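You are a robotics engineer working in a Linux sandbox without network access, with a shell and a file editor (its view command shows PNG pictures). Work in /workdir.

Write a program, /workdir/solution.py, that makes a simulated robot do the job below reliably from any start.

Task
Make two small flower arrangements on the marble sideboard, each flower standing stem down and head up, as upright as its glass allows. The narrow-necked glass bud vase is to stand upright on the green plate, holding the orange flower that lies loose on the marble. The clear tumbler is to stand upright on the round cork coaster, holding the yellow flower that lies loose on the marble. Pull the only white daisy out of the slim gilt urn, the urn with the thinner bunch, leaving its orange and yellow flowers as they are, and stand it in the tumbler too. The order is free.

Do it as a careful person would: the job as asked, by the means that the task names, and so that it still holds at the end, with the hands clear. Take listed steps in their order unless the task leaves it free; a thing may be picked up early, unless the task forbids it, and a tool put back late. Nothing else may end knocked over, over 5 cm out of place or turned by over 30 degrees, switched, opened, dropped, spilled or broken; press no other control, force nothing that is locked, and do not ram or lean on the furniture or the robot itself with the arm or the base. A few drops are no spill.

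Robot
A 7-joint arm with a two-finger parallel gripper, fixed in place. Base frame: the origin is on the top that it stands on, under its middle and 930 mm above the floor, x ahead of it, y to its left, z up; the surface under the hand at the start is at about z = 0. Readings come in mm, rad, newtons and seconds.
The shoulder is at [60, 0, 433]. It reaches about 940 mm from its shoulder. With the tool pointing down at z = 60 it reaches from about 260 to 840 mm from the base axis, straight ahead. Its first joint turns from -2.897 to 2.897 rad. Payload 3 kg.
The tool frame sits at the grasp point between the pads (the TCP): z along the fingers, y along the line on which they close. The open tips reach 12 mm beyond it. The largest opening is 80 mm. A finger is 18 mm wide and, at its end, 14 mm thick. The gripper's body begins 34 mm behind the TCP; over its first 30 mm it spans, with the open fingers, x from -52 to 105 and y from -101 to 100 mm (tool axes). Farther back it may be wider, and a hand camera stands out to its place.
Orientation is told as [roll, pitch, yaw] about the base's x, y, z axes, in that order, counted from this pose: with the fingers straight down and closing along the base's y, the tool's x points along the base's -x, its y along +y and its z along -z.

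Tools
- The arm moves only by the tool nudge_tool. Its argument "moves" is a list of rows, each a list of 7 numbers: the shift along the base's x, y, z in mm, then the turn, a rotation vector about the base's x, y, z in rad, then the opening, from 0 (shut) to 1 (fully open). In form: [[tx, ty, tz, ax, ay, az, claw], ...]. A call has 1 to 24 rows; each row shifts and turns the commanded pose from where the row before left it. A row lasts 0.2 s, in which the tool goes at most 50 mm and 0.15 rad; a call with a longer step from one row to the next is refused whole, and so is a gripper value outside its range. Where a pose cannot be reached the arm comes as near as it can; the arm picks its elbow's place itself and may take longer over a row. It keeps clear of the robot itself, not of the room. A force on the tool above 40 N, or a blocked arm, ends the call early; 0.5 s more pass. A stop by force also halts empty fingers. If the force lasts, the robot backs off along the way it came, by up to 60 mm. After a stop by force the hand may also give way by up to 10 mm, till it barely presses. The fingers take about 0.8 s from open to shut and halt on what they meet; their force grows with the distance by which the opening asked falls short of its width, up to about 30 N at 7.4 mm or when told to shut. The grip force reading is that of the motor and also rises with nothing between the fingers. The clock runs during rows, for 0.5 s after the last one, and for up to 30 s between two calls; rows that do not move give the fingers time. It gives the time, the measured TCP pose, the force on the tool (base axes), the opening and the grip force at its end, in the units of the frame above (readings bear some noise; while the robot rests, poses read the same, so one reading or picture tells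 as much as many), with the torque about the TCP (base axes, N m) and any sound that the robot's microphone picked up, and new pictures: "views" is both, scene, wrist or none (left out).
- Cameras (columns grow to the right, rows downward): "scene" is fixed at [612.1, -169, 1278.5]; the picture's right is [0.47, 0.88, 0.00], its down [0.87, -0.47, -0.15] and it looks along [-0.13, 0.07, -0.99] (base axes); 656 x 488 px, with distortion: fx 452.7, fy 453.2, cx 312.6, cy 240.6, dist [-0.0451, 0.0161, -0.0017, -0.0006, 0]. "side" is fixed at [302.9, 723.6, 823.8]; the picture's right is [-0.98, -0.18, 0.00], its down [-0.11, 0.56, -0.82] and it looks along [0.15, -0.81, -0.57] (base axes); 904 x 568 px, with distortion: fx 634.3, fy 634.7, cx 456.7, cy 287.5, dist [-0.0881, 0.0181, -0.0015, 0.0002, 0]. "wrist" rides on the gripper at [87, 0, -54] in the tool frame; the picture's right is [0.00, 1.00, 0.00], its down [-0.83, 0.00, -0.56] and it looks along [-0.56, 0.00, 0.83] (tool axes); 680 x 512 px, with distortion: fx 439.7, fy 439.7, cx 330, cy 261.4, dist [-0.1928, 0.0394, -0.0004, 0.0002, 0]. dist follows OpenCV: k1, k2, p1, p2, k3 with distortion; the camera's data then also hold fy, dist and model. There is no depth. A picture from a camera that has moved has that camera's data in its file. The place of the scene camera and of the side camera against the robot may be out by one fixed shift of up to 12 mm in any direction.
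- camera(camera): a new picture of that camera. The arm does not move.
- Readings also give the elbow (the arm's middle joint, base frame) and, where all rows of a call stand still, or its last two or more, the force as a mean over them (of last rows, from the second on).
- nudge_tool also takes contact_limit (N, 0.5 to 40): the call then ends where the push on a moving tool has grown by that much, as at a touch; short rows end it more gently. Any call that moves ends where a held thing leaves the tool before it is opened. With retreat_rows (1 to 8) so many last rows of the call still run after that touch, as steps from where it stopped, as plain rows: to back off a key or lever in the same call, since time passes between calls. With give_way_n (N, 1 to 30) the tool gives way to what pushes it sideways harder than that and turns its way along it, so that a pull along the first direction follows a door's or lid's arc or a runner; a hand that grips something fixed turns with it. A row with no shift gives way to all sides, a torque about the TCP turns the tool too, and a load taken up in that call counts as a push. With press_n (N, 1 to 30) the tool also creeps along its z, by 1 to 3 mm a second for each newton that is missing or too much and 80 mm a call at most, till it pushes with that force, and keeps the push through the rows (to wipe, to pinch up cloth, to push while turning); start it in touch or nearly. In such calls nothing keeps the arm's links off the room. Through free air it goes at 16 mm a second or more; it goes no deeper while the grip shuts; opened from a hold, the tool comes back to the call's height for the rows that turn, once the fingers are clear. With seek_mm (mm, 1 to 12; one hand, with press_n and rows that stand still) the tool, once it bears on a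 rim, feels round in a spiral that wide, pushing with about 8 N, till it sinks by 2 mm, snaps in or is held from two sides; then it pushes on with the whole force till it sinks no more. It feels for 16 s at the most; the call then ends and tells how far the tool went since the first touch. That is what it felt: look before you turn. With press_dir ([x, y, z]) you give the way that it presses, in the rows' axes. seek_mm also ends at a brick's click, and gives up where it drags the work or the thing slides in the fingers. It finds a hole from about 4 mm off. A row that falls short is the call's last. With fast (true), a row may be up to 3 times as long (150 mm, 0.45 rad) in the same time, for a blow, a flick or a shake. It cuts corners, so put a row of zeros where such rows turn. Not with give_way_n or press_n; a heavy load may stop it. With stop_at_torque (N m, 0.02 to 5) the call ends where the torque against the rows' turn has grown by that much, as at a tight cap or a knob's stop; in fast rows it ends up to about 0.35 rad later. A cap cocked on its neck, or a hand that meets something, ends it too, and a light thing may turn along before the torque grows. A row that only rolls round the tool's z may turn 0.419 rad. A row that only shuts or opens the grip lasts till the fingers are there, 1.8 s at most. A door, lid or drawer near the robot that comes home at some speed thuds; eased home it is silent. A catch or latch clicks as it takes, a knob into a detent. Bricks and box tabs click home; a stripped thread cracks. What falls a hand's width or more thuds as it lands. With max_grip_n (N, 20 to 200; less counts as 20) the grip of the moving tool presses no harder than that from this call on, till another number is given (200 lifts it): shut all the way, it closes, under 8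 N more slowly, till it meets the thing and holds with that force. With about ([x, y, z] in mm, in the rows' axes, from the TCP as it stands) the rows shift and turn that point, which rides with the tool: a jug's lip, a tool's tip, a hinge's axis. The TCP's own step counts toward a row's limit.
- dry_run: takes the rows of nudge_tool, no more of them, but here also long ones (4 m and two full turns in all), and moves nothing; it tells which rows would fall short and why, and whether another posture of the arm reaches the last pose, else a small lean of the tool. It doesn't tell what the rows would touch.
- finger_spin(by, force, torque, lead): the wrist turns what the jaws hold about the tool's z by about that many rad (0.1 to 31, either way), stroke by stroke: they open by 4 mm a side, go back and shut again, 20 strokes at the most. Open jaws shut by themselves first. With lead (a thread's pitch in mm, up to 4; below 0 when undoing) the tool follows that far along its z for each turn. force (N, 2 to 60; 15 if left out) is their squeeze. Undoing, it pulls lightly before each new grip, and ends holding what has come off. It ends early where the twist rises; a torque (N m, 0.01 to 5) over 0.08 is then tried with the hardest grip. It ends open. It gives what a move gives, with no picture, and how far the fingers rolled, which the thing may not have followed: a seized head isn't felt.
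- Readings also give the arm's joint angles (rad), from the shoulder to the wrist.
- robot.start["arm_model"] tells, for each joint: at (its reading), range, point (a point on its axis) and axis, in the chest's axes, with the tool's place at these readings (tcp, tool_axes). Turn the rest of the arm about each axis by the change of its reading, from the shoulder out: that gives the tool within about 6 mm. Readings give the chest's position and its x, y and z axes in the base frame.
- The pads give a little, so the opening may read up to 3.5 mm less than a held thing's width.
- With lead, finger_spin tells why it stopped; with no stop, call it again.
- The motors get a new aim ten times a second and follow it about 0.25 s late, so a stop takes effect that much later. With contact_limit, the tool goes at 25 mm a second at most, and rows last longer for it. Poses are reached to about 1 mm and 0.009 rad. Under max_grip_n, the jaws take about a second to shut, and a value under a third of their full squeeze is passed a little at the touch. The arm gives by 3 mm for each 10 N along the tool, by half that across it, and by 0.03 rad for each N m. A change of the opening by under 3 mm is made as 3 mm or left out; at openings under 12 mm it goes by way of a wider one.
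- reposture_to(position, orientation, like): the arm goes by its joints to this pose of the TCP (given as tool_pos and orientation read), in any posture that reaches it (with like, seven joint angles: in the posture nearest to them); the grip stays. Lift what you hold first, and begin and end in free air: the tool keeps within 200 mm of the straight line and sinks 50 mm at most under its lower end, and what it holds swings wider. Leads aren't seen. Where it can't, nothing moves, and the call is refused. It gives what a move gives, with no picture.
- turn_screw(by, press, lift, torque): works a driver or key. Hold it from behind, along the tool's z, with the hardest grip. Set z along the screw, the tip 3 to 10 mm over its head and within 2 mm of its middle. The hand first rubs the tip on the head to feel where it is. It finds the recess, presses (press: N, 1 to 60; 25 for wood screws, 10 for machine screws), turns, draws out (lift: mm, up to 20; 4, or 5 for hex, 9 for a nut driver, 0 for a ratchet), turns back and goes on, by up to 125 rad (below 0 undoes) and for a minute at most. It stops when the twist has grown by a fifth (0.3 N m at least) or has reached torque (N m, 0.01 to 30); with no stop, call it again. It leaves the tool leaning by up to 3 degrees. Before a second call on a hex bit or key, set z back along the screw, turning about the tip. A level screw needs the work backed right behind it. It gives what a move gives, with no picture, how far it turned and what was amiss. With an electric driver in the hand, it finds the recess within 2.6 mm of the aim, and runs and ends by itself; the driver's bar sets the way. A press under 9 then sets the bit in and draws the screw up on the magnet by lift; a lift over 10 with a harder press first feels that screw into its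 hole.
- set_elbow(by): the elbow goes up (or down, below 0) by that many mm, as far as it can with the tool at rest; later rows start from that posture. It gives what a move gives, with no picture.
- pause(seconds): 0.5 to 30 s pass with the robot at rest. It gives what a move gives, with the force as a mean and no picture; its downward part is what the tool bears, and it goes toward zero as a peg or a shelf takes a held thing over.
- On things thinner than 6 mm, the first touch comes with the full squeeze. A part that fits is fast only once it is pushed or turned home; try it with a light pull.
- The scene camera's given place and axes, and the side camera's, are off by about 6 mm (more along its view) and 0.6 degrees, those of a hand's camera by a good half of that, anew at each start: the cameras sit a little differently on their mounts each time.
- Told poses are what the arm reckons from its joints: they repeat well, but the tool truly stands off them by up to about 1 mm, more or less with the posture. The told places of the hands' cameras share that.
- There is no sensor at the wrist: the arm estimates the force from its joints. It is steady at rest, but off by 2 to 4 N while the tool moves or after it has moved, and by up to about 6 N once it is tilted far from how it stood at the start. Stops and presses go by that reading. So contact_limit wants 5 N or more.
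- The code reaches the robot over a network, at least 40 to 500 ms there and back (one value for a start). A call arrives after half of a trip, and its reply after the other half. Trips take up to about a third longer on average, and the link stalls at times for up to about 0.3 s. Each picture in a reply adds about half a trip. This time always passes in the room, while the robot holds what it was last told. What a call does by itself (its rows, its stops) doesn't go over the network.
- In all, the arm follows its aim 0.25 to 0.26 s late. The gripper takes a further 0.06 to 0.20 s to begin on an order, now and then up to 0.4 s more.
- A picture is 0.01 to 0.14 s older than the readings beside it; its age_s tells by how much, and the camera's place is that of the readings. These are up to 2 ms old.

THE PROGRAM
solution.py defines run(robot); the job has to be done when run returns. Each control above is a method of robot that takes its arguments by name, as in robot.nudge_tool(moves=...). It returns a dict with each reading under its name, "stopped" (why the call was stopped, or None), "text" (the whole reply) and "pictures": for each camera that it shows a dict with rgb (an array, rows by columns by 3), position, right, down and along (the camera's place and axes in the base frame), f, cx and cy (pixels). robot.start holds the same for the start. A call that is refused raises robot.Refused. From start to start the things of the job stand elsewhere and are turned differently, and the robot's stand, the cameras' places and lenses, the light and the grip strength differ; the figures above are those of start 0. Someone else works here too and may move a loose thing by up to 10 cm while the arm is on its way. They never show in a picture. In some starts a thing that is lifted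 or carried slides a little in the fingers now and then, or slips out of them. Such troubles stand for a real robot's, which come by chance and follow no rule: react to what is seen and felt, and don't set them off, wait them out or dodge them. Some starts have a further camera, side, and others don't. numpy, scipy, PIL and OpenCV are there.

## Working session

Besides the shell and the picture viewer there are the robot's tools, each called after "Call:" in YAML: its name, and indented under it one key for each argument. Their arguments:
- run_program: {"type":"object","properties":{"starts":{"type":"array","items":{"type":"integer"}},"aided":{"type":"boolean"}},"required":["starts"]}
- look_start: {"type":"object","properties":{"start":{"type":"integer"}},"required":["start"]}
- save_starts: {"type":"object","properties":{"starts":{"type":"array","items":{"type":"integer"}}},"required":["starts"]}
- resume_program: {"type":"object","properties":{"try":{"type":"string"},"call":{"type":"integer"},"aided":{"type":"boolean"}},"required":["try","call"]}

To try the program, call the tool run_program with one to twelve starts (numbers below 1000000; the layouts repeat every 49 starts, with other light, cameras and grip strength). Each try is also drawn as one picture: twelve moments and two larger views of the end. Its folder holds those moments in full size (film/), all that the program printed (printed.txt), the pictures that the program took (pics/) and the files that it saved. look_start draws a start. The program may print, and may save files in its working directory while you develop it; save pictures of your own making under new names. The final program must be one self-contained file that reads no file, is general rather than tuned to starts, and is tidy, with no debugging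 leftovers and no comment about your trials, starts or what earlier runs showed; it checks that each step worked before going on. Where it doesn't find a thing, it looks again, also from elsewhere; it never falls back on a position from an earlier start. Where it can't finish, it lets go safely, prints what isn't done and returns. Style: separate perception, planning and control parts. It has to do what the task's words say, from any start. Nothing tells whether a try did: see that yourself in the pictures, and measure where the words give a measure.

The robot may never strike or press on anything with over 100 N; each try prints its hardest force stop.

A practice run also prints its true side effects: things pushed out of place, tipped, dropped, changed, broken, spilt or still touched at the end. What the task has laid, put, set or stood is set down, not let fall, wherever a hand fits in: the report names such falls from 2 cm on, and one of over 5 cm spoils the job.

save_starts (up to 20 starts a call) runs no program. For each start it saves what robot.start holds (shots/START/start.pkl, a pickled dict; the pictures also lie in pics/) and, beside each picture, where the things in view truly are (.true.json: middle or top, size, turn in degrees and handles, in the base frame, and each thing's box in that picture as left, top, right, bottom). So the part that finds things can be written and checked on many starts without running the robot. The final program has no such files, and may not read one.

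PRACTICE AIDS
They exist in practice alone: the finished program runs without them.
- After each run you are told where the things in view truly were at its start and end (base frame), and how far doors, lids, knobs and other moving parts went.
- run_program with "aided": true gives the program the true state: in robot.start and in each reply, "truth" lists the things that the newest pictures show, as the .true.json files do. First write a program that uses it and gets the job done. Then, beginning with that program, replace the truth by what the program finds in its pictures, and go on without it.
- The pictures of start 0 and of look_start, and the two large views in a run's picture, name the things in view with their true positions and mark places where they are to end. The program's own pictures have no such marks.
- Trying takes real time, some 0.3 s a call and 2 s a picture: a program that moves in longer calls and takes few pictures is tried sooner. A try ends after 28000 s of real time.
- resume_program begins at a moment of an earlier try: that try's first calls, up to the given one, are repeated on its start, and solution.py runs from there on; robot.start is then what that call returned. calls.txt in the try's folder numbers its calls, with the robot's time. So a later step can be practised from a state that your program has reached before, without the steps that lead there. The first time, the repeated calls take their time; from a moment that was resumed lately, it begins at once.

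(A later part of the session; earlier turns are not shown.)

```bash
cd /workdir && cat src/32_room* src/36_moves*
```

```text
# =============================================================================
# Planning: clearance
# =============================================================================

# Balls that cover the arm: link, centre in the link's frame, radius.
ARM_BALLS = np.array([
    (0, 0, -65, 0, 66), (1, 0, 0, 65, 66), (1, 0, -60, 30, 66), (1, 0, -130, 0, 64), (1, 0, -190, 0, 62),
    (2, 0, 0, -80, 62), (2, 35, 25, -40, 62), (2, 82, 55, 0, 64),
    (3, 0, 0, 55, 64), (3, -40, 45, 25, 62), (3, -82, 100, 0, 62),
    (4, 0, 0, -235, 62), (4, 0, 30, -190, 56), (4, 0, 65, -145, 44), (4, 0, 85, -100, 38), (4, 0, 88, -55, 40),
    (4, 0, 80, 0, 58), (4, 0, 35, 0, 54),
    (5, 0, 0, 5, 54), (5, 45, 12, 0, 54), (5, 88, 38, 0, 52), (5, 88, -15, 0, 50)], float)
ARM_LINKS = ARM_BALLS[:, 0].astype(int)
TRUNK_BALLS, LIMB_BALLS, WRIST_BALLS = slice(0, 5), slice(0, 16), slice(13, None)

# Balls that cover the gripper's body and its camera, in the tool frame.
PALM_BALLS = np.array(
    [(0, y, -52, 21) for y in np.linspace(-84, 84, 7)] + [(0, y, -84, 28) for y in np.linspace(-78, 78, 5)]
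    + [(-36, 0, -60, 27), (92, 0, -65, 22), (56, 0, -82, 13), (0, 0, -135, 48), (0, -62, -128, 32), (0, 75, -112, 22)])
FULL_OPENING = 80.0
PAD_MIDDLE = 3.0    # the middle of the pads lies this far beyond the TCP
NO_LOAD = np.zeros((0, 4))

# The robot's own stand, foot and camera pole.
STAND_MIDDLE, STAND_HALF = np.array([-22.0, 42.0, 0.0]), np.array([175.0, 175.0, 102.0])
POLE_AT, POLE_RADIUS = np.array([-150.0, 170.0]), 30.0
FOOT_BALLS = np.array([(25, 0, 150, 115), (60, 0, 240, 70), (60, 0, 310, 68), (60, 0, 380, 66)], float)
CEILING = 1120.0


class Hand:
    """The gripper at some opening, with what it holds, as balls in the tool frame."""

    def __init__(self, opening=FULL_OPENING, load=NO_LOAD, near_top=False):
        half = opening / 2
        fingers = [(0, side * (half + 7), 3, 11.5) for side in (1, -1)]
        fingers += [(0, side * (half + 15), -18, 15) for side in (1, -1)]
        self.balls = np.vstack([PALM_BALLS, fingers, load])
        self.top_slack = np.zeros(len(self.balls))
        self.top_slack[len(PALM_BALLS):] = 25.0 if near_top else 0.0


class Room:
    """What the arm must keep off: rings about upright axes, rods, the marble and the wall."""

    def __init__(self, rings=(), rods=(), wall=None):
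        self.rings = np.array(rings, np.float32).reshape(-1, 7)   # x, y, inner, outer, low, high, rounding
        self.rods = np.array(rods, np.float32).reshape(-1, 7)     # one end, other end, radius
        self.wall = wall                                          # normal into the room, offset

    def distance(self, points):
        """From points to the nearest thing that stands on the marble or behind it."""
        points = np.asarray(points, np.float32)
        x, y, z = (points[..., k, None] for k in range(3))
        nearest = CEILING - points[..., 2]
        if self.wall is not None:
            nearest = np.minimum(nearest, points @ self.wall[0] - self.wall[1])
        if len(self.rings):
            cx, cy, inner, outer, low, high, rounding = self.rings.T
            out = np.sqrt((x - cx) ** 2 + (y - cy) ** 2)
            side = np.maximum(np.where(inner > 0, inner, -outer) - out, out - outer)
            over = np.maximum(low - z, z - high)
            gap = np.sqrt(np.maximum(side, 0) ** 2 + np.maximum(over, 0) ** 2) + np.minimum(np.maximum(side, over), 0)
            nearest = np.minimum(nearest, (gap - rounding).min(axis=-1))
        if len(self.rods):
            ax, ay, az, bx, by, bz, radius = self.rods.T
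            x, y, z, bx, by, bz = x - ax, y - ay, z - az, bx - ax, by - ay, bz - az
            part = np.clip((x * bx + y * by + z * bz) / (bx * bx + by * by + bz * bz + 1e-6), 0, 1)
            gap = np.sqrt((x - part * bx) ** 2 + (y - part * by) ** 2 + (z - part * bz) ** 2)
            nearest = np.minimum(nearest, (gap - radius).min(axis=-1))
        return nearest


def stand_distance(points):
    beyond = np.abs(points - STAND_MIDDLE) - STAND_HALF
    box = np.linalg.norm(np.maximum(beyond, 0), axis=-1) + np.minimum(beyond.max(-1), 0)
    return np.minimum(box, np.linalg.norm(points[..., :2] - POLE_AT, axis=-1) - POLE_RADIUS)


def ball_gap(centres, radii, other_centres, other_radii):
    """The least gap between two sets of balls, for each of n postures."""
    squared = ((centres ** 2).sum(-1)[:, :, None] + (other_centres ** 2).sum(-1)[:, None, :]
               - 2 * centres @ other_centres.transpose(0, 2, 1))
    return (np.sqrt(np.maximum(squared, 0)) - radii[:, None] - other_radii).min(axis=(1, 2))


def hand_clearance(centres, room, hand):
    free = np.minimum(np.minimum(room.distance(centres), stand_distance(centres)), centres[..., 2] + hand.top_slack)
    return (free - hand.balls[:, 3]).min(axis=-1)


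def ball_centres(joints, hand):
    """Where the balls of the arm and those of the hand are, for each posture."""
    axes, origins = link_frames(joints)
    arm = origins[:, ARM_LINKS] + np.einsum('nkij,kj->nki', axes[:, ARM_LINKS], ARM_BALLS[:, 1:4])
    return arm, origins[:, 6:7] + hand.balls[:, :3] @ axes[:, 6].transpose(0, 2, 1)


def clearance(joints, room, hand):
    """The free space in mm round the arm and round the hand, for each posture."""
    arm, tool = ball_centres(joints, hand)
    radii, foot = ARM_BALLS[:, 4], FOOT_BALLS[None, :, :3]
    arm_free = (np.minimum(np.minimum(room.distance(arm), stand_distance(arm)), arm[..., 2]) - radii).min(axis=1)
    arm_free = np.minimum.reduce([
        arm_free, ball_gap(arm[:, WRIST_BALLS], radii[WRIST_BALLS], arm[:, TRUNK_BALLS], radii[TRUNK_BALLS]),
        ball_gap(arm[:, WRIST_BALLS], radii[WRIST_BALLS], foot, FOOT_BALLS[:, 3])])
    hand_free = np.minimum.reduce([
        hand_clearance(tool, room, hand), ball_gap(tool, hand.balls[:, 3], foot, FOOT_BALLS[:, 3]),
        ball_gap(tool, hand.balls[:, 3], arm[:, LIMB_BALLS], radii[LIMB_BALLS] - 12)])
    return arm_free, hand_free


def robot_outline(joints, opening):
    """Convex bodies that cover what a camera may see of the robot."""
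    fingers = [(0, side * (opening / 2 + out), z, radius) for side in (1, -1)
               for out, z, radius in ((6, 5, 12), (7, -5, 13), (14, -16, 15), (22, -27, 16))]
    hand = Hand(opening)
    hand.balls = np.vstack([PALM_BALLS, fingers])
    arm, tool = ball_centres(joints, hand)
    balls = np.vstack([np.column_stack([arm[0], ARM_BALLS[:, 4] + 8]), np.column_stack([tool[0], hand.balls[:, 3]]), FOOT_BALLS])
    stand = STAND_MIDDLE + (STAND_HALF + 8) * [(x, y, z) for x in np.linspace(-1, 1, 5) for y in np.linspace(-1, 1, 5) for z in (0, 1)]
    return [ball_points(ball[:3], ball[3]) for ball in balls] + [stand]


def urn_outlines(layout):
    return [np.vstack([ball_points(centre, rounding) for z in (low, high) for centre in circle_points(place + UP * z, outer, 16)])
            for urn, place in layout.urns.items() for _, outer, low, high, rounding in urn.rings]


def room_of(layout, without=()):
    """The obstacles of a layout, but for the named things."""
    rings, rods = [], []
    for thing, place in [*layout.urns.items(), *layout.places.items()]:
        if thing not in without:
            rings += [(place[0], place[1], inner, outer, low + place[2], high + place[2], rounding)
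                      for inner, outer, low, high, rounding in thing.rings]
    for kind, flower in layout.flowers.items():
        if kind not in without:
            stands = layout.holder_of(flower) in SUPPORT
            low, knee, leaves, head = flower.at([TUMBLER.height * stands, kind.knee, kind.length - LEAF_DEPTH + 8, kind.length])
            rods += [(*low, *knee, STEM_RADIUS), (*knee, *head, STEM_RADIUS), (*leaves, *head, 14.0),
                     (*head, *head, HEAD_RADIUS + (3 if stands else -5))]
    marble = layout.marble
    sconce = (marble.along * (layout.urns[SLIM_URN] @ marble.along + SCONCE_AT[0])
              + marble.outward * (marble.back + SCONCE_AT[1]))
    return Room(rings + [(*sconce[:2], *SCONCE_RING)], rods, (marble.outward, marble.back + MIRROR_FRAME))


def blind_room(marble):
    """What is kept clear of till the urns are found: all but a narrow space high round the robot."""
    sconce = -420 * marble.along - 375 * marble.outward
    rings = [(0, 0, 260, 1500, 0, 450, 20), (0, 0, 490, 1500, 0, 1500, 20), (*sconce[:2], *SCONCE_RING)]
    return Room(rings, wall=(marble.outward, min(marble.back + MIRROR_FRAME + 20, -400)))


def glass_load(layout, glass, pose):
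    """Balls, in the frame of a tool pose, that cover a glass and the heads of the flowers in it."""
    foot = layout.places[glass]
    if glass is VASE:
        balls = [(foot + UP * z, r) for z, r in ((55, 36), (100, 18))]
        balls += [(p, 14) for p in circle_points(foot + UP * 13, 22, 6)]
    else:
        balls = [(p, 19) for z in (18, 72) for p in circle_points(foot + UP * z, 23, 7)]
    heads = [(layout.flowers[kind].head, HEAD_RADIUS - 8) for kind in layout.kinds_in(glass)]
    return np.array([(*to_local(pose, centre), radius) for centre, radius in heads + balls])


def flower_load(held, beyond=0.0):
    """Balls that cover a flower given in the tool frame, from some distance along its stem on."""
    stem = held.at(np.arange(beyond + 3, held.kind.hold - 10, 14.0))
    return np.vstack([np.column_stack([stem, np.full(len(stem), 3.0)]), [*held.head, HEAD_RADIUS - 8]])


# =============================================================================
# Planning: where to look from
# =============================================================================

CAMERA_AT, CAMERA_ALONG = np.array([86.7, 0.0, -53.7]), unit([-0.562, 0.0, 0.827])
AROUND = np.radians(np.arange(0, 360, 15))
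SIGHT_PAST_FINGERS, SIGHT_PAST_BLOOM = 0.12, 0.39    # how far above the picture's middle to aim


def camera_pose(eye, along, right, raised=SIGHT_PAST_FINGERS):
    """The tool pose that puts the wrist camera at a point, sighting along a direction."""
    sideways = np.array([0.0, 1.0, 0.0])
    axes = tool_axes(along, right) @ tool_axes(turn(sideways, raised) @ CAMERA_ALONG, sideways).T
    return make_pose(axes, eye - axes @ CAMERA_AT)


def lookout_pose(azimuth):
    """A pose high and close to the robot's own axis, from which it sees as far as it can reach."""
    return camera_pose(heading(azimuth) * 280 + UP * 800, leaning(azimuth, 0.42), heading(azimuth), 0.15)


def look_options(layout, target, distance, hand, tilts, ignore=(), unlike=(), raised=SIGHT_PAST_FINGERS):
    """Poses from which the wrist camera sees a target with bare marble behind it.

    Sights like those of some earlier views are avoided; things to ignore may be in the way of the sight.
    """
    room, sight_room = room_of(layout), room_of(layout, [*ignore, PLATE, COASTER])
    options = []
    for tilt, tilt_cost in tilts:
        for azimuth in AROUND[::2] if tilt else AROUND[:1]:
            along = leaning(azimuth, tilt)
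            eye, ground = target - along * distance, target + along * target[2] / np.cos(tilt)
            if eye @ layout.marble.along < 60:
                continue
            line = np.linspace(eye, ground, 30)
            gap = min(sight_room.distance(line).min(), stand_distance(line).min() + 20)
            cost = tilt_cost + 3 * np.clip(1 - gap / 60, 0, 2) ** 2 + 3 * (not layout.marble.holds(ground, 30))
            cost += sum(8 * max(1 - angle_between(along, target - view.eye) / 0.7, 0) for view in unlike)
            for roll in AROUND[::3]:
                right = turn(along, roll) @ heading(azimuth + np.pi / 2)
                pose = camera_pose(eye, along, right, raised)
                same_roll = sum(0.5 * (1 + right @ view.pose[:3, 0]) for view in unlike[-2:])
                options.append(Manoeuvre([Leg(pose, room, hand)], cost + same_roll + 0.3 * (1 + pose[2, 2])))
    return options


# =============================================================================
# Planning: moving a glass
# =============================================================================

APPROACH_OPENING = {VASE: 64.0, TUMBLER: 36.0}
SPINS = np.radians([0, 25, -25, 50, -50, 80, -80, 110, -110, 145, -145])


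def glass_grips(glass, foot):
    """Tool poses, with costs, that hold the vase by its neck or the tumbler by its wall.

    The hand tilts so that its camera keeps looking down on the rim.
    """
    for azimuth in AROUND:
        for tilt in np.radians([0, 15, 25, 35, 45, 55] + [68, 80] * (glass is VASE)):
            axes = tool_axes(leaning(azimuth, tilt), heading(azimuth - np.pi / 2))
            cost = 1.2 * (tilt - 0.2) ** 2
            if glass is VASE:
                yield make_pose(axes, foot + UP * (glass.height - 20) - axes[:, 2] * PAD_MIDDLE), cost
                continue
            for outward in (axes[:, 1], -axes[:, 1]):
                on_wall = turn(np.cross(UP, outward), TUMBLER_TAPER) @ axes
                wall = foot + outward * (glass.radius - 1.6) + UP * (glass.height - 11)
                yield make_pose(on_wall, wall - on_wall[:, 2] * PAD_MIDDLE), cost


def glass_approach(glass, grip):
    """The two poses by which the open hand comes to a grip, and leaves it."""
    if glass is VASE:
        return shifted(grip, -grip[:3, 2] * 50 + UP * 20), shifted(grip, -grip[:3, 2] * 25)
    return shifted(grip, -grip[:3, 2] * 30 + UP * 40), shifted(grip, UP * 30)


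def glass_picks(layout, glass, goal):
    """Legs: before the glass, just before it, at it, lifted."""
    foot, room = layout.places[glass], room_of(layout, [glass])
    whole_room, free_room = room_of(layout), room_of(layout, [glass, *layout.kinds_in(glass)])
    open_hand = Hand(APPROACH_OPENING[glass])
    options = []
    for grip, cost in glass_grips(glass, foot):
        far, near = glass_approach(glass, grip)
        full_hand = Hand(20.0, glass_load(layout, glass, grip), near_top=True)
        at_goal = min(0.15 * spin ** 2 + stretch_cost(greatest_bend(carried(grip, foot, goal, spin))) for spin in SPINS)
        legs = [Leg(far, whole_room, open_hand), Leg(near, room, open_hand), Leg(grip, room, open_hand),
                Leg(shifted(grip, UP * 20), free_room, full_hand)]
        options.append(Manoeuvre(legs, cost + at_goal / 2))
    return options


def carried(pose, foot, place, spin):
    """The tool's pose once the foot of the glass that it holds is at a place, spun about the upright."""
    return shifted(turned_about(pose, about_z(spin), foot), place - foot)


def glass_carries(layout, glass, load, pose, foot, goal):
    """Ways to carry a held glass upright to a goal, no higher than need be.

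    The last four legs: over the goal, set down, and two by which the open hand leaves.
    """
    carrying, setting, leaving = Hand(20.0, load, near_top=True), Hand(20.0), Hand(APPROACH_OPENING[glass])
    aloft = [glass, *layout.kinds_in(glass)]
    room, low_room = room_of(layout, aloft), room_of(layout, [*aloft, PLATE, COASTER])
    across = unit(np.cross(goal - foot, UP))
    options = []
    for spin in SPINS:
        down = carried(pose, foot, goal, spin)
        far, near = glass_approach(glass, down)
        ending = [Leg(down, room, setting), Leg(near, room, leaving), Leg(far, room, leaving)]
        if not np.isfinite(least_cost(Manoeuvre(ending))):
            continue
        for height in (40.0, 80.0, 125.0, 185.0):
            for detour in (0, 70, -70, 140, -140):
                start, end = at_height(foot, height), at_height(goal, height)
                middle = (start + end) / 2 + across * detour
                route = [start, (start + middle) / 2, middle, (middle + end) / 2, end]
                legs = [Leg(carried(pose, foot, place, spin * k / 4), low_room, carrying) for k, place in enumerate(route)]
                cost = 0.15 * spin ** 2 + (height - 40) / 25 + abs(detour) / 150 + 5 * (not layout.marble.holds(middle, 60))
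                options.append(Manoeuvre([Leg(pose, low_room, setting)] + legs + ending, cost))
    return options


def plan_glass_pick(layout, glass, goal, now):
    """The pick from which a glass can best be carried to a goal."""
    def carry(pick):
        grip, lifted = pick.poses[2:]
        foot = layout.places[glass] + lifted[:3, 3] - grip[:3, 3]
        carries = glass_carries(layout, glass, glass_load(layout, glass, grip), lifted, foot, goal)
        return cheapest(carries, pick.last_joints, stay=True)
    return best_with_sequel(ranked(glass_picks(layout, glass, goal), now, 16), carry)


# =============================================================================
# Planning: moving a flower
# =============================================================================

STEM_OPENING = 32.0
OPEN_TIPS = np.array([(x, side * (STEM_OPENING / 2 + 14), 12.0) for x in (-9, 9) for side in (-1, 1)])
DAISY_HOLD_IN_URN = 218.0
HOVER = 4.0     # the height of a stem's tip over a glass's floor while it is moved sideways


@dataclass(frozen=True)
class Seat:
    """How a flower is brought to rest in its glass. Radii count towards the wall that it leans on."""
    tip_radius: float
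    lean: float
    way_in: tuple       # the tip's radius above the glass, low in it, and before the last slow stretch


# The straight yellow flower stays up by the tumbler's wall if no gap is left there: it is eased a little beyond it.
# The daisy's bent stem is steady only across the tumbler, with its tip in the floor's far corner and its bend down.
SEATS = {ORANGE: Seat(0.0, 0.0, (0.0, 0.0, 0.0)),
         YELLOW: Seat(34.0, 0.05, (12.0, 20.0, 27.0)),
         DAISY: Seat(-30.5, 0.68, (-4.0, -25.0, -29.0))}
AS_PICKED = Flower.pointing(YELLOW, [-YELLOW.hold, 0, PAD_MIDDLE], np.array([1.0, 0, 0]), UP)


@dataclass
class Stance:
    """A flower as it is to stand, and the way from its glass's axis to the wall that it rests on."""
    flower: Flower
    out: np.ndarray
    cost: float = 0.0


def stem_grip(flower, distance, axes):
    return make_pose(axes, flower.at(distance) - axes[:, 2] * PAD_MIDDLE)


def stem_picks(layout, flower):
    """Picks of a flower that lies, or leans in a glass, with the camera on the side of its head.

    Legs: before the stem, at it, and two by which the flower comes free of the marble or the glass.
    """
    glass, stem = layout.holder_of(flower), flower.upper_axis
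    room, hand = room_of(layout, [flower.kind]), Hand(STEM_OPENING, near_top=glass is None)
    square = tool_axes(-np.cross(stem, np.cross(UP, stem)), np.cross(stem, UP))
    rolls = np.radians([0, 12, -12, 24, -24]) if glass is None else wrap(AROUND)
    options = []
    for pitch in np.radians([0, 10, -10, 20]):
        for roll in rolls:
            for nearer in (0.0, 10.0):
                axes = turn(stem, roll) @ turn(square[:, 1], -pitch) @ square
                grip = stem_grip(flower, flower.kind.hold - nearer, axes)
                tips = to_base(grip, OPEN_TIPS)
                raised = max((layout.surface(tips) + 2.0 - tips[:, 2]).max(), 0.0)
                if raised > 5.0:
                    continue
                grip = shifted(grip, -axes[:, 2] * raised)
                full = Hand(5.0, flower_load(flower.in_frame(grip), flower.kind.knee * bool(glass)), near_top=True)
                loose = shifted(grip, flower.axis * 22 + UP * 6 if glass else UP * 35)
                free = shifted(loose, UP * (glass.depth if glass else 35))
                legs = [Leg(shifted(grip, -axes[:, 2] * 70), room, hand), Leg(grip, room, hand),
                        Leg(loose, room, hand), Leg(free, room, full)]
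                cost = 12 * pitch ** 2 + (8 if glass is None else 1) * roll ** 2 + nearer / 10 + raised / 3
                options.append(Manoeuvre(legs, cost))
    return options


def urn_picks(layout, daisy):
    """Picks of the daisy's stem from over the middle of the bunch, with the camera on top.

    Legs: before the stem, at it, drawn out of the holder, above the bunch.
    """
    room, hand = room_of(layout, [DAISY]), Hand(STEM_OPENING)
    options = []
    for aside in np.radians([0, 8, -8, 16, -16, 25, -25]):
        azimuth = bearing(daisy.frame[:3, 0]) + aside
        for pitch in np.radians([30, 34, 38, 42]):
            along = leaning(azimuth, np.pi / 2 - pitch)
            grip = stem_grip(daisy, DAISY_HOLD_IN_URN, tool_axes(along, np.cross(along, daisy.upper_axis)))
            lifts = [HOLDER_TOP - HOLDER_FLOOR + 15, BUNCH_TOP - HOLDER_FLOOR + 25]
            poses = [shifted(grip, -heading(azimuth) * 35 + UP * 14), grip] + [shifted(grip, UP * lift) for lift in lifts]
            options.append(Manoeuvre([Leg(pose, room, hand) for pose in poses], 3 * aside ** 2 + 6 * (pitch - np.radians(30))))
    return options


def plan_flower_pick(layout, flower, now):
    picks = urn_picks if layout.holder_of(flower) is SLIM_URN else stem_picks
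    return cheapest(picks(layout, flower), now)


def realigned(poses, old, new):
    """Poses that were planned round one estimate of a flower, moved to another."""
    hold = old.at(old.kind.hold)
    motion = shifted(turned_about(np.eye(4), turn_between(old.upper_axis, new.upper_axis), hold), new.at(new.kind.hold) - hold)
    return [motion @ pose for pose in poses]


def pinched(held):
    """A flower in the tool frame, once the closing pads have turned and pushed its stem into their plane."""
    stem = held.upper_axis
    between = held.head + stem * ((UP * PAD_MIDDLE - held.head) @ stem)
    motion = turned_about(np.eye(4), turn_between(stem, stem * [1, 0, 1]), between)
    return held.moved(shifted(motion, -between * [0, 1, 0]))


def crowding(layout, flower):
    """How unwelcome it is that a flower in the tumbler is so near to the other one, or to the vase."""
    low, cost = np.linspace(0, 100, 11), 0.0
    for other in (layout.flowers[kind] for kind in layout.kinds_in(TUMBLER)):
        stems = np.linalg.norm(flower.at(low)[:, None] - other.at(low), axis=-1).min()
        cost += 20 * max(1 - stems / 28, 0) ** 2 + 3 * (max(95 - level_gap(flower.head, other.head), 0) / 20) ** 2
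    if layout.knows(VASE):
        cost += 6 * max(1 - level_gap(flower.head, layout.places[VASE]) / 260, 0) ** 2
    return cost + 4 * (not layout.marble.holds(flower.head, 60))


def stances(layout, held):
    """The ways in which a held flower may stand in its glass; the yellow one best with the pads square to the wall."""
    kind, glass, seat = held.kind, GLASS_FOR[held.kind], SEATS[held.kind]
    floor = layout.places[glass] + UP * glass.floor
    fingers = bearing(held.frame[2, :2])
    found = []
    for azimuth in AROUND:
        out = heading(azimuth)
        tip, axis = floor + out * seat.tip_radius, -leaning(azimuth + np.pi, seat.lean)
        for spin in AROUND[::3] if kind is YELLOW else [fingers]:
            flower = Flower.pointing(kind, tip, axis, heading(azimuth + spin - fingers))
            cost = crowding(layout, flower) if glass is TUMBLER else 0.0
            found.append(Stance(flower, out, cost + 1.5 * np.sin(spin) ** 2 * (kind is YELLOW)))
    return found


def insertion(layout, held, stance, rooms=None):
    """Legs: the tip above the glass, low in it, hovering over its floor, and at its place."""
    kind, seat = held.kind, SEATS[held.kind]
    room, open_room = rooms or insertion_rooms(layout, kind)
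    down = stance.flower.frame @ np.linalg.inv(held.frame)
    above, low, hovering = (shifted(down, stance.out * (radius - seat.tip_radius) + UP * height)
                            for radius, height in zip(seat.way_in, (GLASS_FOR[kind].depth + 24, 14.0, HOVER)))
    full, upper = Hand(5.0, flower_load(held), True), Hand(5.0, flower_load(held, kind.hold))
    legs = [Leg(above, open_room, full), Leg(low, open_room, full), Leg(hovering, room, upper), Leg(down, room, upper)]
    return Manoeuvre(legs, stance.cost, stance)


def insertion_rooms(layout, kind):
    return room_of(layout, [kind]), room_of(layout, [kind, GLASS_FOR[kind], PLATE, COASTER])


def retreats(layout, kind, pose):
    """Ways for the wide open hand to leave a flower; the yellow one back and down, out from under a head that might sink."""
    room, hand, options = room_of(layout, [kind]), Hand(), []
    back = -pose[:3, 2]
    if kind is not YELLOW:
        clear = shifted(pose, back * 75)
        return [Manoeuvre([Leg(stop, room, hand) for stop in (pose, clear, shifted(clear, UP * rise))], (130 - rise) / 60)
                for rise in (130.0, 90.0, 50.0)]
    for sink in (45.0, 25.0, 0.0):
        clear = shifted(pose, heading(bearing(back)) * 75 - UP * sink)
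        for aside in (0.0, 0.35, -0.35, 0.7, -0.7):
            for length in (140.0, 100.0, 60.0, 10.0):
                away = shifted(clear, heading(bearing(back) + aside) * length)
                legs = [Leg(stop, room, hand) for stop in (pose, clear, away, shifted(away, UP * (130 + sink)))]
                options.append(Manoeuvre(legs, 2 * aside ** 2 + (45 - sink) / 30 + (140 - length) / 50))
    return options


def plan_insertion(layout, held, now):
    """The best way to stand a held flower in its glass and to get away; the daisy leaves room for the yellow flower."""
    def sequel(option):
        retreat = cheapest(retreats(layout, held.kind, option.poses[-1]), option.last_joints, stay=True)
        if retreat and held.kind is DAISY and not layout.is_done(YELLOW):
            after = replace(layout, flowers={DAISY: option.note.flower})
            second = plan_insertion(after, AS_PICKED, option.joints)
            retreat.cost += second.cost / 2 if second else 20.0
        return retreat
    rooms = insertion_rooms(layout, held.kind)
    options = [insertion(layout, held, stance, rooms) for stance in stances(layout, held)]
    return best_with_sequel(ranked(options, now, 10), sequel, 0.3)


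def lay_downs(layout, held):
    """Ways to lay a held flower on the bare marble. Legs: above its place, at it, the open hand risen."""
    room, full = room_of(layout), Hand(5.0, flower_load(held), near_top=True)
    in_tool, span = tool_axes(held.head - held.tip, np.array([0, 1.0, 0])), norm(held.head - held.tip)
    options = []
    for tip in Chart.over(layout.marble, 90.0).points.reshape(-1, 3) + UP * STEM_RADIUS:
        for azimuth in AROUND[::3]:
            chord = heading(azimuth) * span + UP * (RESTING_HEAD - STEM_RADIUS)
            if layout.marble.holds([tip, tip + chord], 90).all():
                axes = tool_axes(chord, heading(azimuth - np.pi / 2)) @ in_tool.T
                down = make_pose(axes, tip - axes @ held.tip)
                above = shifted(down, UP * 70)
                options.append(Manoeuvre([Leg(above, room, full), Leg(down, room, full), Leg(above, room, Hand(STEM_OPENING))]))
    return options
```

```bash
cd /workdir && cat src/28_observer* src/34_search* src/26_held*
```

```text
# =============================================================================
# Perception: keeping the layout up to date
# =============================================================================

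THINGS = (SLIM_URN, FULL_URN, PLATE, COASTER, VASE, TUMBLER, DAISY, YELLOW, ORANGE)
FROM_AFAR, FROM_NEAR = 0.1, 0.3     # how well a flower's stem has to match
HUE_BETWEEN = 38.5                  # between orange and yellow petals
CLOSE_BY, SHIFTED = 30.0, 130.0     # how far off a thing is looked for: as measured, and as someone may have moved it


def is_plain(circle, thing):
    """Whether a circle can be trusted by itself: veins in the marble may look like a part of the vase's rim."""
    return thing is not VASE or circle.share > 0.72


def may_be(kind, hue):
    """Whether a marigold of some hue may be of a kind; the backs of its petals look redder than their faces."""
    return hue > HUE_BETWEEN - 1.5 if kind is YELLOW else hue < HUE_BETWEEN + 1.5


class Observer:
    """Holds the layout and changes it by what pictures show."""

    def __init__(self):
        self.layout, self.mount, self.sightings = Layout(), Mount(), {}

    @property
    def missing(self):
        return [thing for thing in THINGS if not self.layout.knows(thing) and thing is not self.layout.held]

    def forget(self, *things):
        for thing in things:
            for table in (self.layout.urns, self.layout.places, self.layout.flowers, self.sightings):
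                table.pop(thing, None)

    def disturb(self, glass):
        """Takes note that a glass may be nudged, so that earlier sights no longer tell its exact place."""
        for thing in (glass, SUPPORT[glass]):
            self.sightings.pop(thing, None)

    def past_urns(self, views):
        outlines = urn_outlines(self.layout)
        return [view.without(outlines) for view in views]

    def note(self, thing, view, circle):
        """Takes in one sight of a round thing; the last few sights of it, unmoved, give its place."""
        places, sightings = self.layout.places, self.sightings.get(thing)
        if view.mount is None:
            places.setdefault(thing, circle.centre - UP * thing.height)
            return
        sight = Sightings(circle.centre[2], [view.told], [unit(to_local(view.pose, circle.centre))])
        if sightings and level_gap(circle.centre, places[thing]) < self.mount.leeway(sightings, sight):
            sightings.poses += sight.poses
            sightings.rays += sight.rays
        else:
            self.sightings[thing] = sight
            self.mount.series += [sight] * (thing is not COASTER)   # its edge has no sharp height
        self.mount.adjust()
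        for known, sightings in self.sightings.items():
            hits, weights = sightings.hits(self.mount.pose)
            places[known] = at_height(np.average(hits[-3:], 0, weights[-3:] ** 2), sightings.height - known.height)

    def spot(self, thing, view, reach=CLOSE_BY):
        """Measures a round thing within reach of its believed place, and tells whether it was seen."""
        for limit in sorted({CLOSE_BY, reach}):
            circle = find_circle(self.past_urns([view])[0], thing, self.layout, self.layout.places[thing], limit)
            if circle and (limit == CLOSE_BY or is_plain(circle, thing)):
                self.note(thing, view, circle)
                return True
        return False

    def lies_still(self, support, view):
        """Whether the colour of a half hidden support fits its believed place about as well as any near it."""
        chart = Chart.around(self.layout.places[support], 3 * support.radius, support.radius / 16)
        colour, seen = chart.lay(view, view.glaze if support is PLATE else view.cork, support.height)
        evidence = ((colour > 0.35) - np.float32(0.35)) * seen
        fit = cv2.filter2D(evidence, -1, chart.ring(-chart.pitch, 0.94 * support.radius), borderType=cv2.BORDER_CONSTANT)
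        return fit[48, 48] > fit[16:81, 16:81].max() - 0.08

    def search_round(self, thing, views):
        found = [(circle, view) for view in views if (circle := find_circle(view, thing, self.layout)) and is_plain(circle, thing)]
        if found:
            circle, best = max(found, key=lambda pair: pair[0].share + 0.3 * pair[1].trust)
            self.note(thing, best, circle)
            for view in views:
                if view is not best and view.mount:
                    self.spot(thing, view)

    def match_flower(self, kind, views, holder, least, others, near=None):
        """A flower of some shape in a holder or lying, maybe near a guess, apart from other flowers."""
        if holder is not SLIM_URN:
            heads = [ball_points(other.head, HEAD_RADIUS) for other in others if kind is not DAISY]
            views = [view.without(heads) for view in self.past_urns(views)]
        about = near.head if near else self.layout.floor_of(holder)[0] + UP * 180 if holder else self.layout.marble.along * 450
        search = FlowerSearch(views, self.layout, kind, holder, about, others)
        guesses = search.guesses() if holder else search.shaken(near.frame[None], 15.0, 5000) if near else search.lying_guesses()
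        flower, stem, head = search.best(guesses)
        hidden_stem = holder is SLIM_URN and least == FROM_AFAR
        return flower if head > least + 0.1 and (stem > least or hidden_stem) else None

    def measure_flower(self, kind, views, holder):
        """Measures a flower from near, in a holder or else lying, and tells whether it was seen."""
        flowers = self.layout.flowers
        others = [flower for flower in flowers.values() if flower.kind is not kind]
        if holder:
            flower = self.match_flower(kind, views, holder, FROM_NEAR, others)
        else:
            flower = (self.match_flower(kind, views, None, FROM_NEAR, others, flowers[kind])
                      or self.match_flower(kind, views[-1:], None, FROM_NEAR, others))
            if flower and kind is not DAISY and not may_be(kind, petal_hue(views, flower)):
                return False
        if flower:
            flowers[kind] = flower
        return flower is not None

    def shows_flower(self, flower, view):
        """Whether a picture from close by shows a flower where it is believed to be."""
        holder = self.layout.holder_of(flower)
        stem, head = FlowerSearch([view], self.layout, flower.kind, holder, flower.head).matches(flower.frame[None], 4.0)[:2, 0]
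        return head > 0.25 and (stem > 0.2 or flower.kind is DAISY)

    def search_flowers(self, views):
        flowers = self.layout.flowers
        for kind, holder in ((DAISY, SLIM_URN), (DAISY, TUMBLER), (YELLOW, TUMBLER), (ORANGE, VASE), (DAISY, None)):
            if kind in self.missing and (holder is None or self.layout.knows(holder)):
                if flower := self.match_flower(kind, views, holder, FROM_AFAR, flowers.values()):
                    flowers[kind] = flower
        wanted, lying = [kind for kind in (ORANGE, YELLOW) if kind in self.missing], []
        for kind in wanted:
            if flower := self.match_flower(kind, views, None, FROM_AFAR, [*flowers.values(), *lying]):
                lying.append(flower)
        hues = [petal_hue(views, flower) for flower in lying]
        for flower, hue in zip(lying, hues):
            kind = wanted[-1] if hue > (np.mean(hues) if len(hues) == 2 else HUE_BETWEEN) else wanted[0]
            if may_be(kind, hue):
                flowers[kind] = Flower(kind, flower.frame)

    def survey(self, views):
        """Searches some pictures for all that is missing."""
        layout = self.layout
        layout.marble = layout.marble or find_marble(views)
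        for urn in (SLIM_URN, FULL_URN):
            if not layout.knows(urn):
                place = find_urn(views, layout.marble, urn, layout.urns.values()) if layout.marble else None
                if place is None:
                    return
                layout.urns[urn] = place
        for thing in self.missing:
            if isinstance(thing, Round):
                self.search_round(thing, self.past_urns(views))
        self.search_flowers(views)


# =============================================================================
# Planning: choosing a posture and a way to it
# =============================================================================

@dataclass
class Leg:
    """A straight move of the tool to a pose."""
    pose: np.ndarray
    room: Room
    hand: Hand


@dataclass
class Manoeuvre:
    """Straight moves that begin at the first leg's pose; cost tells how unwelcome it is."""
    legs: list
    cost: float = 0.0
    note: object = None
    joints: np.ndarray = None       # the posture to begin in, once chosen
    last_joints: np.ndarray = None

    @property
    def poses(self):
        return [leg.pose for leg in self.legs]


LEAST_ARM_GAP, LEAST_HAND_GAP, LEAST_JOINT_MARGIN, LEAST_BEND = 12.0, 3.0, 0.08, 0.68
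GOOD_ENOUGH = 0.2
JOINT_WEIGHT = np.array([1.0, 1.0, 0.8, 0.8, 0.5, 0.5, 0.3])


def tightness(gap, wanted, least):
    """A cost that grows as a gap falls below the wanted one, and is infinite below the least."""
    return np.where(gap < least, np.inf, (np.maximum(wanted - gap, 0) / (wanted - least)) ** 2)


def hand_cost(gap):
    return 4 * tightness(gap, 30.0, LEAST_HAND_GAP)


def stretch_cost(bend):
    return 3 * tightness(bend, 1.1, LEAST_BEND)


def posture_cost(track, room, hand):
    """The worst costs along a track (steps, n, 7): of the arm, the hand, the joints' ends and the stretch."""
    arm_gap, hand_gap = (gap.reshape(track.shape[:2]).min(0) for gap in clearance(track.reshape(-1, 7), room, hand))
    return np.array([4 * tightness(arm_gap, 55.0, LEAST_ARM_GAP), hand_cost(hand_gap),
                     3 * tightness(joint_margin(track).min(0), 0.4, LEAST_JOINT_MARGIN),
                     stretch_cost(track[..., 3].min(0))])


def rehearse(legs, joints, budget):
    """The cost of the legs from each of some postures, and the postures at their end.

    A posture is given up as soon as it costs more than its budget.
    """
    worst = posture_cost(joints[None], legs[0].room, legs[0].hand)
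    last = joints.copy()
    for before, leg in zip(legs, legs[1:]):
        alive = np.flatnonzero(worst.sum(0) < budget)
        if not len(alive):
            break
        track, miss = follow(last[alive], poses_between(before.pose, leg.pose, 25.0, 0.15))
        worst[:, alive] = np.maximum(worst[:, alive], posture_cost(track, leg.room, leg.hand))
        worst[0, alive[miss > 1.5]] = np.inf
        last[alive] = track[-1]
    return np.where(worst.sum(0) < budget, worst.sum(0), np.inf), last


def least_cost(manoeuvre):
    """A lower bound on a manoeuvre's cost, from the poses of the hand alone."""
    cost = manoeuvre.cost + float(stretch_cost(min(greatest_bend(pose) for pose in manoeuvre.poses)))
    if not np.isfinite(cost):
        return cost
    gap = min(hand_clearance(to_base(leg.pose, leg.hand.balls[:, :3]), leg.room, leg.hand) for leg in manoeuvre.legs)
    return cost + float(hand_cost(gap))


def ranked(manoeuvres, now, count=1, stay=False):
    """The cheapest manoeuvres that the arm can do, each with its posture; with stay, from the posture now.

    The search ends when no manoeuvre that is left can be markedly cheaper.
    """
    queue = [(m.cost, False, k) for k, m in enumerate(manoeuvres)]
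    heapq.heapify(queue)
    best = []
    while queue:
        bound, bounded, k = heapq.heappop(queue)
        limit = best[count - 1].cost if len(best) >= count else np.inf
        if not bound < limit - GOOD_ENOUGH:
            break
        option = manoeuvres[k]
        if not bounded:
            heapq.heappush(queue, (least_cost(option), True, k))
            continue
        joints = now[None] if stay else postures(option.legs[0].pose)
        if not len(joints):
            continue
        cost = option.cost + 0.25 * np.linalg.norm((joints - now) * JOINT_WEIGHT, axis=1)
        cost += 0 if stay else 0.1 * joints[:, 2] ** 2
        effort, last = rehearse(option.legs, joints, limit - cost)
        pick = int(np.argmin(cost + effort))
        if np.isfinite(effort[pick]):
            best.append(Manoeuvre(option.legs, (cost + effort)[pick], option.note, joints[pick], last[pick]))
            best.sort(key=lambda m: m.cost)
    return best[:count]


def cheapest(manoeuvres, now, stay=False):
    return next(iter(ranked(manoeuvres, now, 1, stay)), None)


def best_with_sequel(options, sequel_of, fair_cost=1.0):
    """Of some ranked manoeuvres, the one that costs least together with what has to follow it, at that cost."""
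    best, least = None, np.inf
    for option in options:
        if option.cost + fair_cost >= least:
            break
        sequel = sequel_of(option)
        if sequel is not None and option.cost + sequel.cost < least:
            least = option.cost + sequel.cost
            best = replace(option, cost=least)
    return best


class Transit:
    """Finds a free way between two postures, as a list of postures joined by straight joint motions.

    The way keeps three gaps: to the room, to the marble's top, and to its front edge from within.
    """

    EASE = np.array([30.0, 150.0, 100.0])   # near its ends a way may be as tight as they are

    def __init__(self, start, goal, room, hand, marble, wanted):
        self.ends, self.room, self.hand, self.marble = np.array([start, goal]), room, hand, marble
        self.wanted, self.end_gaps = np.array(wanted), self.gaps(self.ends)
        self.random = np.random.default_rng(1)

    def gaps(self, joints):
        arm_gap, hand_gap = clearance(joints, self.room, self.hand)
        tool = ball_centres(joints, self.hand)[1]
        height = (tool[..., 2] - self.hand.balls[:, 3]).min(axis=1)
        within = self.marble.front - tool[:, -1] @ self.marble.outward if self.marble else np.full(len(joints), 1e3)
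        return np.column_stack([np.minimum(arm_gap - 10, hand_gap), height, within])

    def free(self, joints):
        away = np.linalg.norm((joints[:, None] - self.ends) * JOINT_WEIGHT, axis=2)[..., None]
        needed = np.minimum(self.wanted, (self.end_gaps - 1.5 + self.EASE * away).min(axis=1))
        return (self.gaps(joints) >= needed).all(axis=1)

    def reach(self, a, b):
        """How far the straight way from a to b is free: the posture there, and whether it is b."""
        count = int(np.linalg.norm((b - a) * JOINT_WEIGHT) / 0.03) + 2
        steps = np.linspace(a, b, count)
        blocked = np.flatnonzero(~self.free(steps))
        return (b, True) if not len(blocked) else (steps[max(blocked[0] - 2, 0)], False)

    def grow(self, tree, target):
        nodes, parents = tree
        near = int(np.argmin((((np.array(nodes) - target) * JOINT_WEIGHT) ** 2).sum(1)))
        node, arrived = self.reach(nodes[near], target)
        if arrived or norm(node - nodes[near]) > 0.04:
            nodes.append(node)
            parents.append(near)
            return node, arrived
        return None, False

    def sample(self, tree):
        if self.random.random() < 0.5:
            around = tree[0][self.random.integers(len(tree[0]))]
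        else:
            around = self.ends[0] + self.random.random() * (self.ends[1] - self.ends[0])
        spread = self.random.choice([0.15, 0.3, 0.6])
        return np.clip(around + self.random.normal(size=7) * spread / JOINT_WEIGHT, JOINT_LOW + 0.15, JOINT_HIGH - 0.15)

    def shorten(self, path):
        for _ in range(60):
            if len(path) == 2:
                break
            i, j = sorted(self.random.choice(len(path) - 1, 2, replace=False))
            a = path[i] + self.random.random() * (path[i + 1] - path[i])
            b = path[j] + self.random.random() * (path[j + 1] - path[j])
            if self.reach(a, b)[1]:
                path = path[:i + 1] + [a, b] + path[j + 1:]
        short, i = [path[0]], 0
        while i < len(path) - 1:
            i = next((j for j in range(len(path) - 1, i + 1, -1) if self.reach(path[i], path[j])[1]), i + 1)
            short.append(path[i])
        return short

    def find(self, tries):
        if self.reach(*self.ends)[1]:
            return list(self.ends)
        trees = [([end], [-1]) for end in self.ends]
        for k in range(tries):
            node, _ = self.grow(trees[k % 2], self.sample(trees[k % 2]))
            if node is not None and self.grow(trees[1 - k % 2], node)[1]:
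                halves = []
                for nodes, parents in trees:
                    half, index = [], len(nodes) - 1
                    while index >= 0:
                        half.append(nodes[index])
                        index = parents[index]
                    halves.append(half)
                return self.shorten(halves[0][::-1] + halves[1][1:])
        return None


def find_way(start, goal, room, hand, marble=None):
    """A way with as wide a berth as can be had; given the marble, it keeps the hand above it if it can."""
    for wanted, tries in (((35, 175, 40), 400), ((20, 100, 20), 600), ((20, 0, -np.inf), 600), ((8, 0, -np.inf), 1500)):
        way = Transit(start, goal, room, hand, marble, wanted).find(tries)
        if way is not None:
            return way
    return None


def short_hops(way):
    """Splits a way into hops in which the tool stays near a straight line."""
    hops = []
    for a, b in zip(way, way[1:]):
        count = int(np.ceil(max(np.abs((b - a) * JOINT_WEIGHT).max() / 0.6, 1e-6)))
        hops += list(np.linspace(a, b, count + 1)[1:])
    return hops


# =============================================================================
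# Perception: a flower in the hand
# =============================================================================

def edge_field(view, kind):
    """The edges of a picture, as vectors of twice their angle: the same whichever side is the lighter."""
    light = blurred(np.log((view.rgb[:, :, 2] if kind is DAISY else view.rgb[:, :, :2].mean(axis=2)) + 0.05), 1.0)
    slope = cv2.Scharr(light, -1, 1, 0, scale=1 / 32) + 1j * cv2.Scharr(light, -1, 0, 1, scale=1 / 32)
    edges = slope ** 2 / (np.abs(slope) ** 2 + 0.015 ** 2)
    return np.dstack([edges.real, edges.imag]).astype(np.float32)


def disc_near(view, point):
    """The pixel at the middle of a daisy's disc that is about at some point, if one shows."""
    discs = view.discs[np.abs(np.log(view.discs[:, 2] * view.mm_per_pixel(point) / DISC_RADIUS)) < 0.3, :2]
    away = np.linalg.norm(discs - view.project(point), axis=1) * view.mm_per_pixel(point)
    return discs[np.argmin(away)] if (away < 2 * DISC_RADIUS).any() else None


class HeadTracker:
    """Tells how a flower has slid between the pads since it was gripped, from the edges of its petals and its disc.

    A slide is a shift along the tool's x and z, a turn about its y and z at the pads' middle,
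    and the share by which the head has widened between the fingers.
    """

    DOME, DOME_SUNK = np.array([35.0, 21.0, 13.0]), 5.0     # half sizes of a head between the fingers
    LIKELY = np.array([4.0, 0.3, 0.12, 0.005, 0.03])

    def __init__(self, view, pose, held):
        self.held, self.slide = held, np.zeros(5)
        self.camera = np.linalg.inv(pose) @ view.pose
        dome = pose @ make_pose(tool_axes(held.upper_axis, np.array([0, 1.0, 0])), held.at(held.kind.length - self.DOME_SUNK))
        edges = edge_field(view, held.kind)
        colour = np.maximum(view.petal, view.marble * (held.kind is DAISY))
        pixels = np.argwhere((np.linalg.norm(edges, axis=2) > 0.6) & (blurred(colour, 1.5) > 0.25))[:, ::-1]
        eye, rays = to_local(dome, view.eye) / self.DOME, view.rays(pixels) @ dome[:3, :3] / self.DOME
        nearest = -(rays @ eye) / (rays ** 2).sum(axis=1)
        inside = 1 - ((eye + rays * nearest[:, None]) ** 2).sum(axis=1)
        depth = nearest - np.sqrt(np.maximum(inside, 0) / (rays ** 2).sum(axis=1))
        keep = np.random.default_rng(3).permutation(np.flatnonzero(inside > -0.1))[:1500]
        self.points = to_local(pose, to_base(dome, (eye + rays * depth[:, None])[keep] * self.DOME))
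        self.edges = edges[pixels[keep, 1], pixels[keep, 0]]
        top = to_base(pose, held.at(held.kind.length + DISC_RISE))
        pixel = disc_near(view, top) if held.kind is DAISY else None
        self.disc = None if pixel is None else to_local(pose, view.eye + view.rays(pixel) * norm(top - view.eye))

    @staticmethod
    def motions(slides):
        poses = np.tile(np.eye(4), (len(slides), 1, 1))
        poses[:, :3, :3] = Rotation.from_rotvec(slides[:, [2, 2, 3]] * [0, 1, 1]).as_matrix()
        poses[:, :3, 3] = slides[:, [0, 0, 1]] * [1, 0, 1] + (UP - poses[:, :3, 2]) * PAD_MIDDLE
        return poses

    def pixels(self, view, points, slides):
        poses = np.linalg.inv(self.camera) @ self.motions(slides)
        poses[:, :3, 1] *= 1 + slides[:, 4:]
        points = points @ poses[:, :3, :3].transpose(0, 2, 1) + poses[:, None, :3, 3]
        return (view.distort(points[..., :2] / np.maximum(points[..., 2:], 1)) * view.focal + view.middle).astype(np.float32)

    def matches(self, view, edges, slides, count=1500):
        found = cv2.remap(edges, self.pixels(view, self.points[:count], slides), None, cv2.INTER_LINEAR)
        return (found * self.edges[:count]).sum(axis=(1, 2)) / count

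    def best_slide(self, view, edges, disc):
        random = np.random.default_rng(4)
        slides = self.slide + np.vstack([np.zeros(5), random.normal(size=(3000, 5)) * self.LIKELY * 1.3])
        for blur in (5.0, 3.5, 2.5, 1.5, 1.0, 0.7, 0.5):
            scores = self.matches(view, blurred(edges, blur) - blurred(edges, 4 * blur + 4), slides, 500 if blur > 2 else 1500)
            scores *= 1 - 0.015 * ((slides / self.LIKELY) ** 2).sum(axis=1)
            if disc is not None:
                scores /= 1 + ((self.pixels(view, self.disc[None], slides)[:, 0, 1] - disc[1]) / (4 + blur)) ** 2
            kept = slides[np.argsort(-scores)[:int(2 + 3 * blur)]]
            shake = random.normal(size=(400, 5)) * random.random((400, 1)) * [0.2, 0.08, 0.008, 0.002, 0.01] * blur
            shake[:, 2] += shake[:, 0] * 0.013
            slides = np.vstack([kept, kept[random.integers(len(kept), size=400)] + shake])
        return slides[0]

    def follow(self, view):
        """The flower in the tool frame as a new picture shows it, and how well its edges match."""
        edges, disc = edge_field(view, self.held.kind), None
        if self.disc is not None:
            last = to_base(view.pose @ np.linalg.inv(self.camera) @ self.motions(self.slide[None])[0], self.disc)
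            disc = disc_near(view, last)
        if disc is None or abs(disc[1] - view.project(last)[1]) > 3.0:
            self.slide = self.best_slide(view, edges, disc)
        return self.held.moved(self.motions(self.slide[None])[0]), float(self.matches(view, edges, self.slide[None])[0])
```

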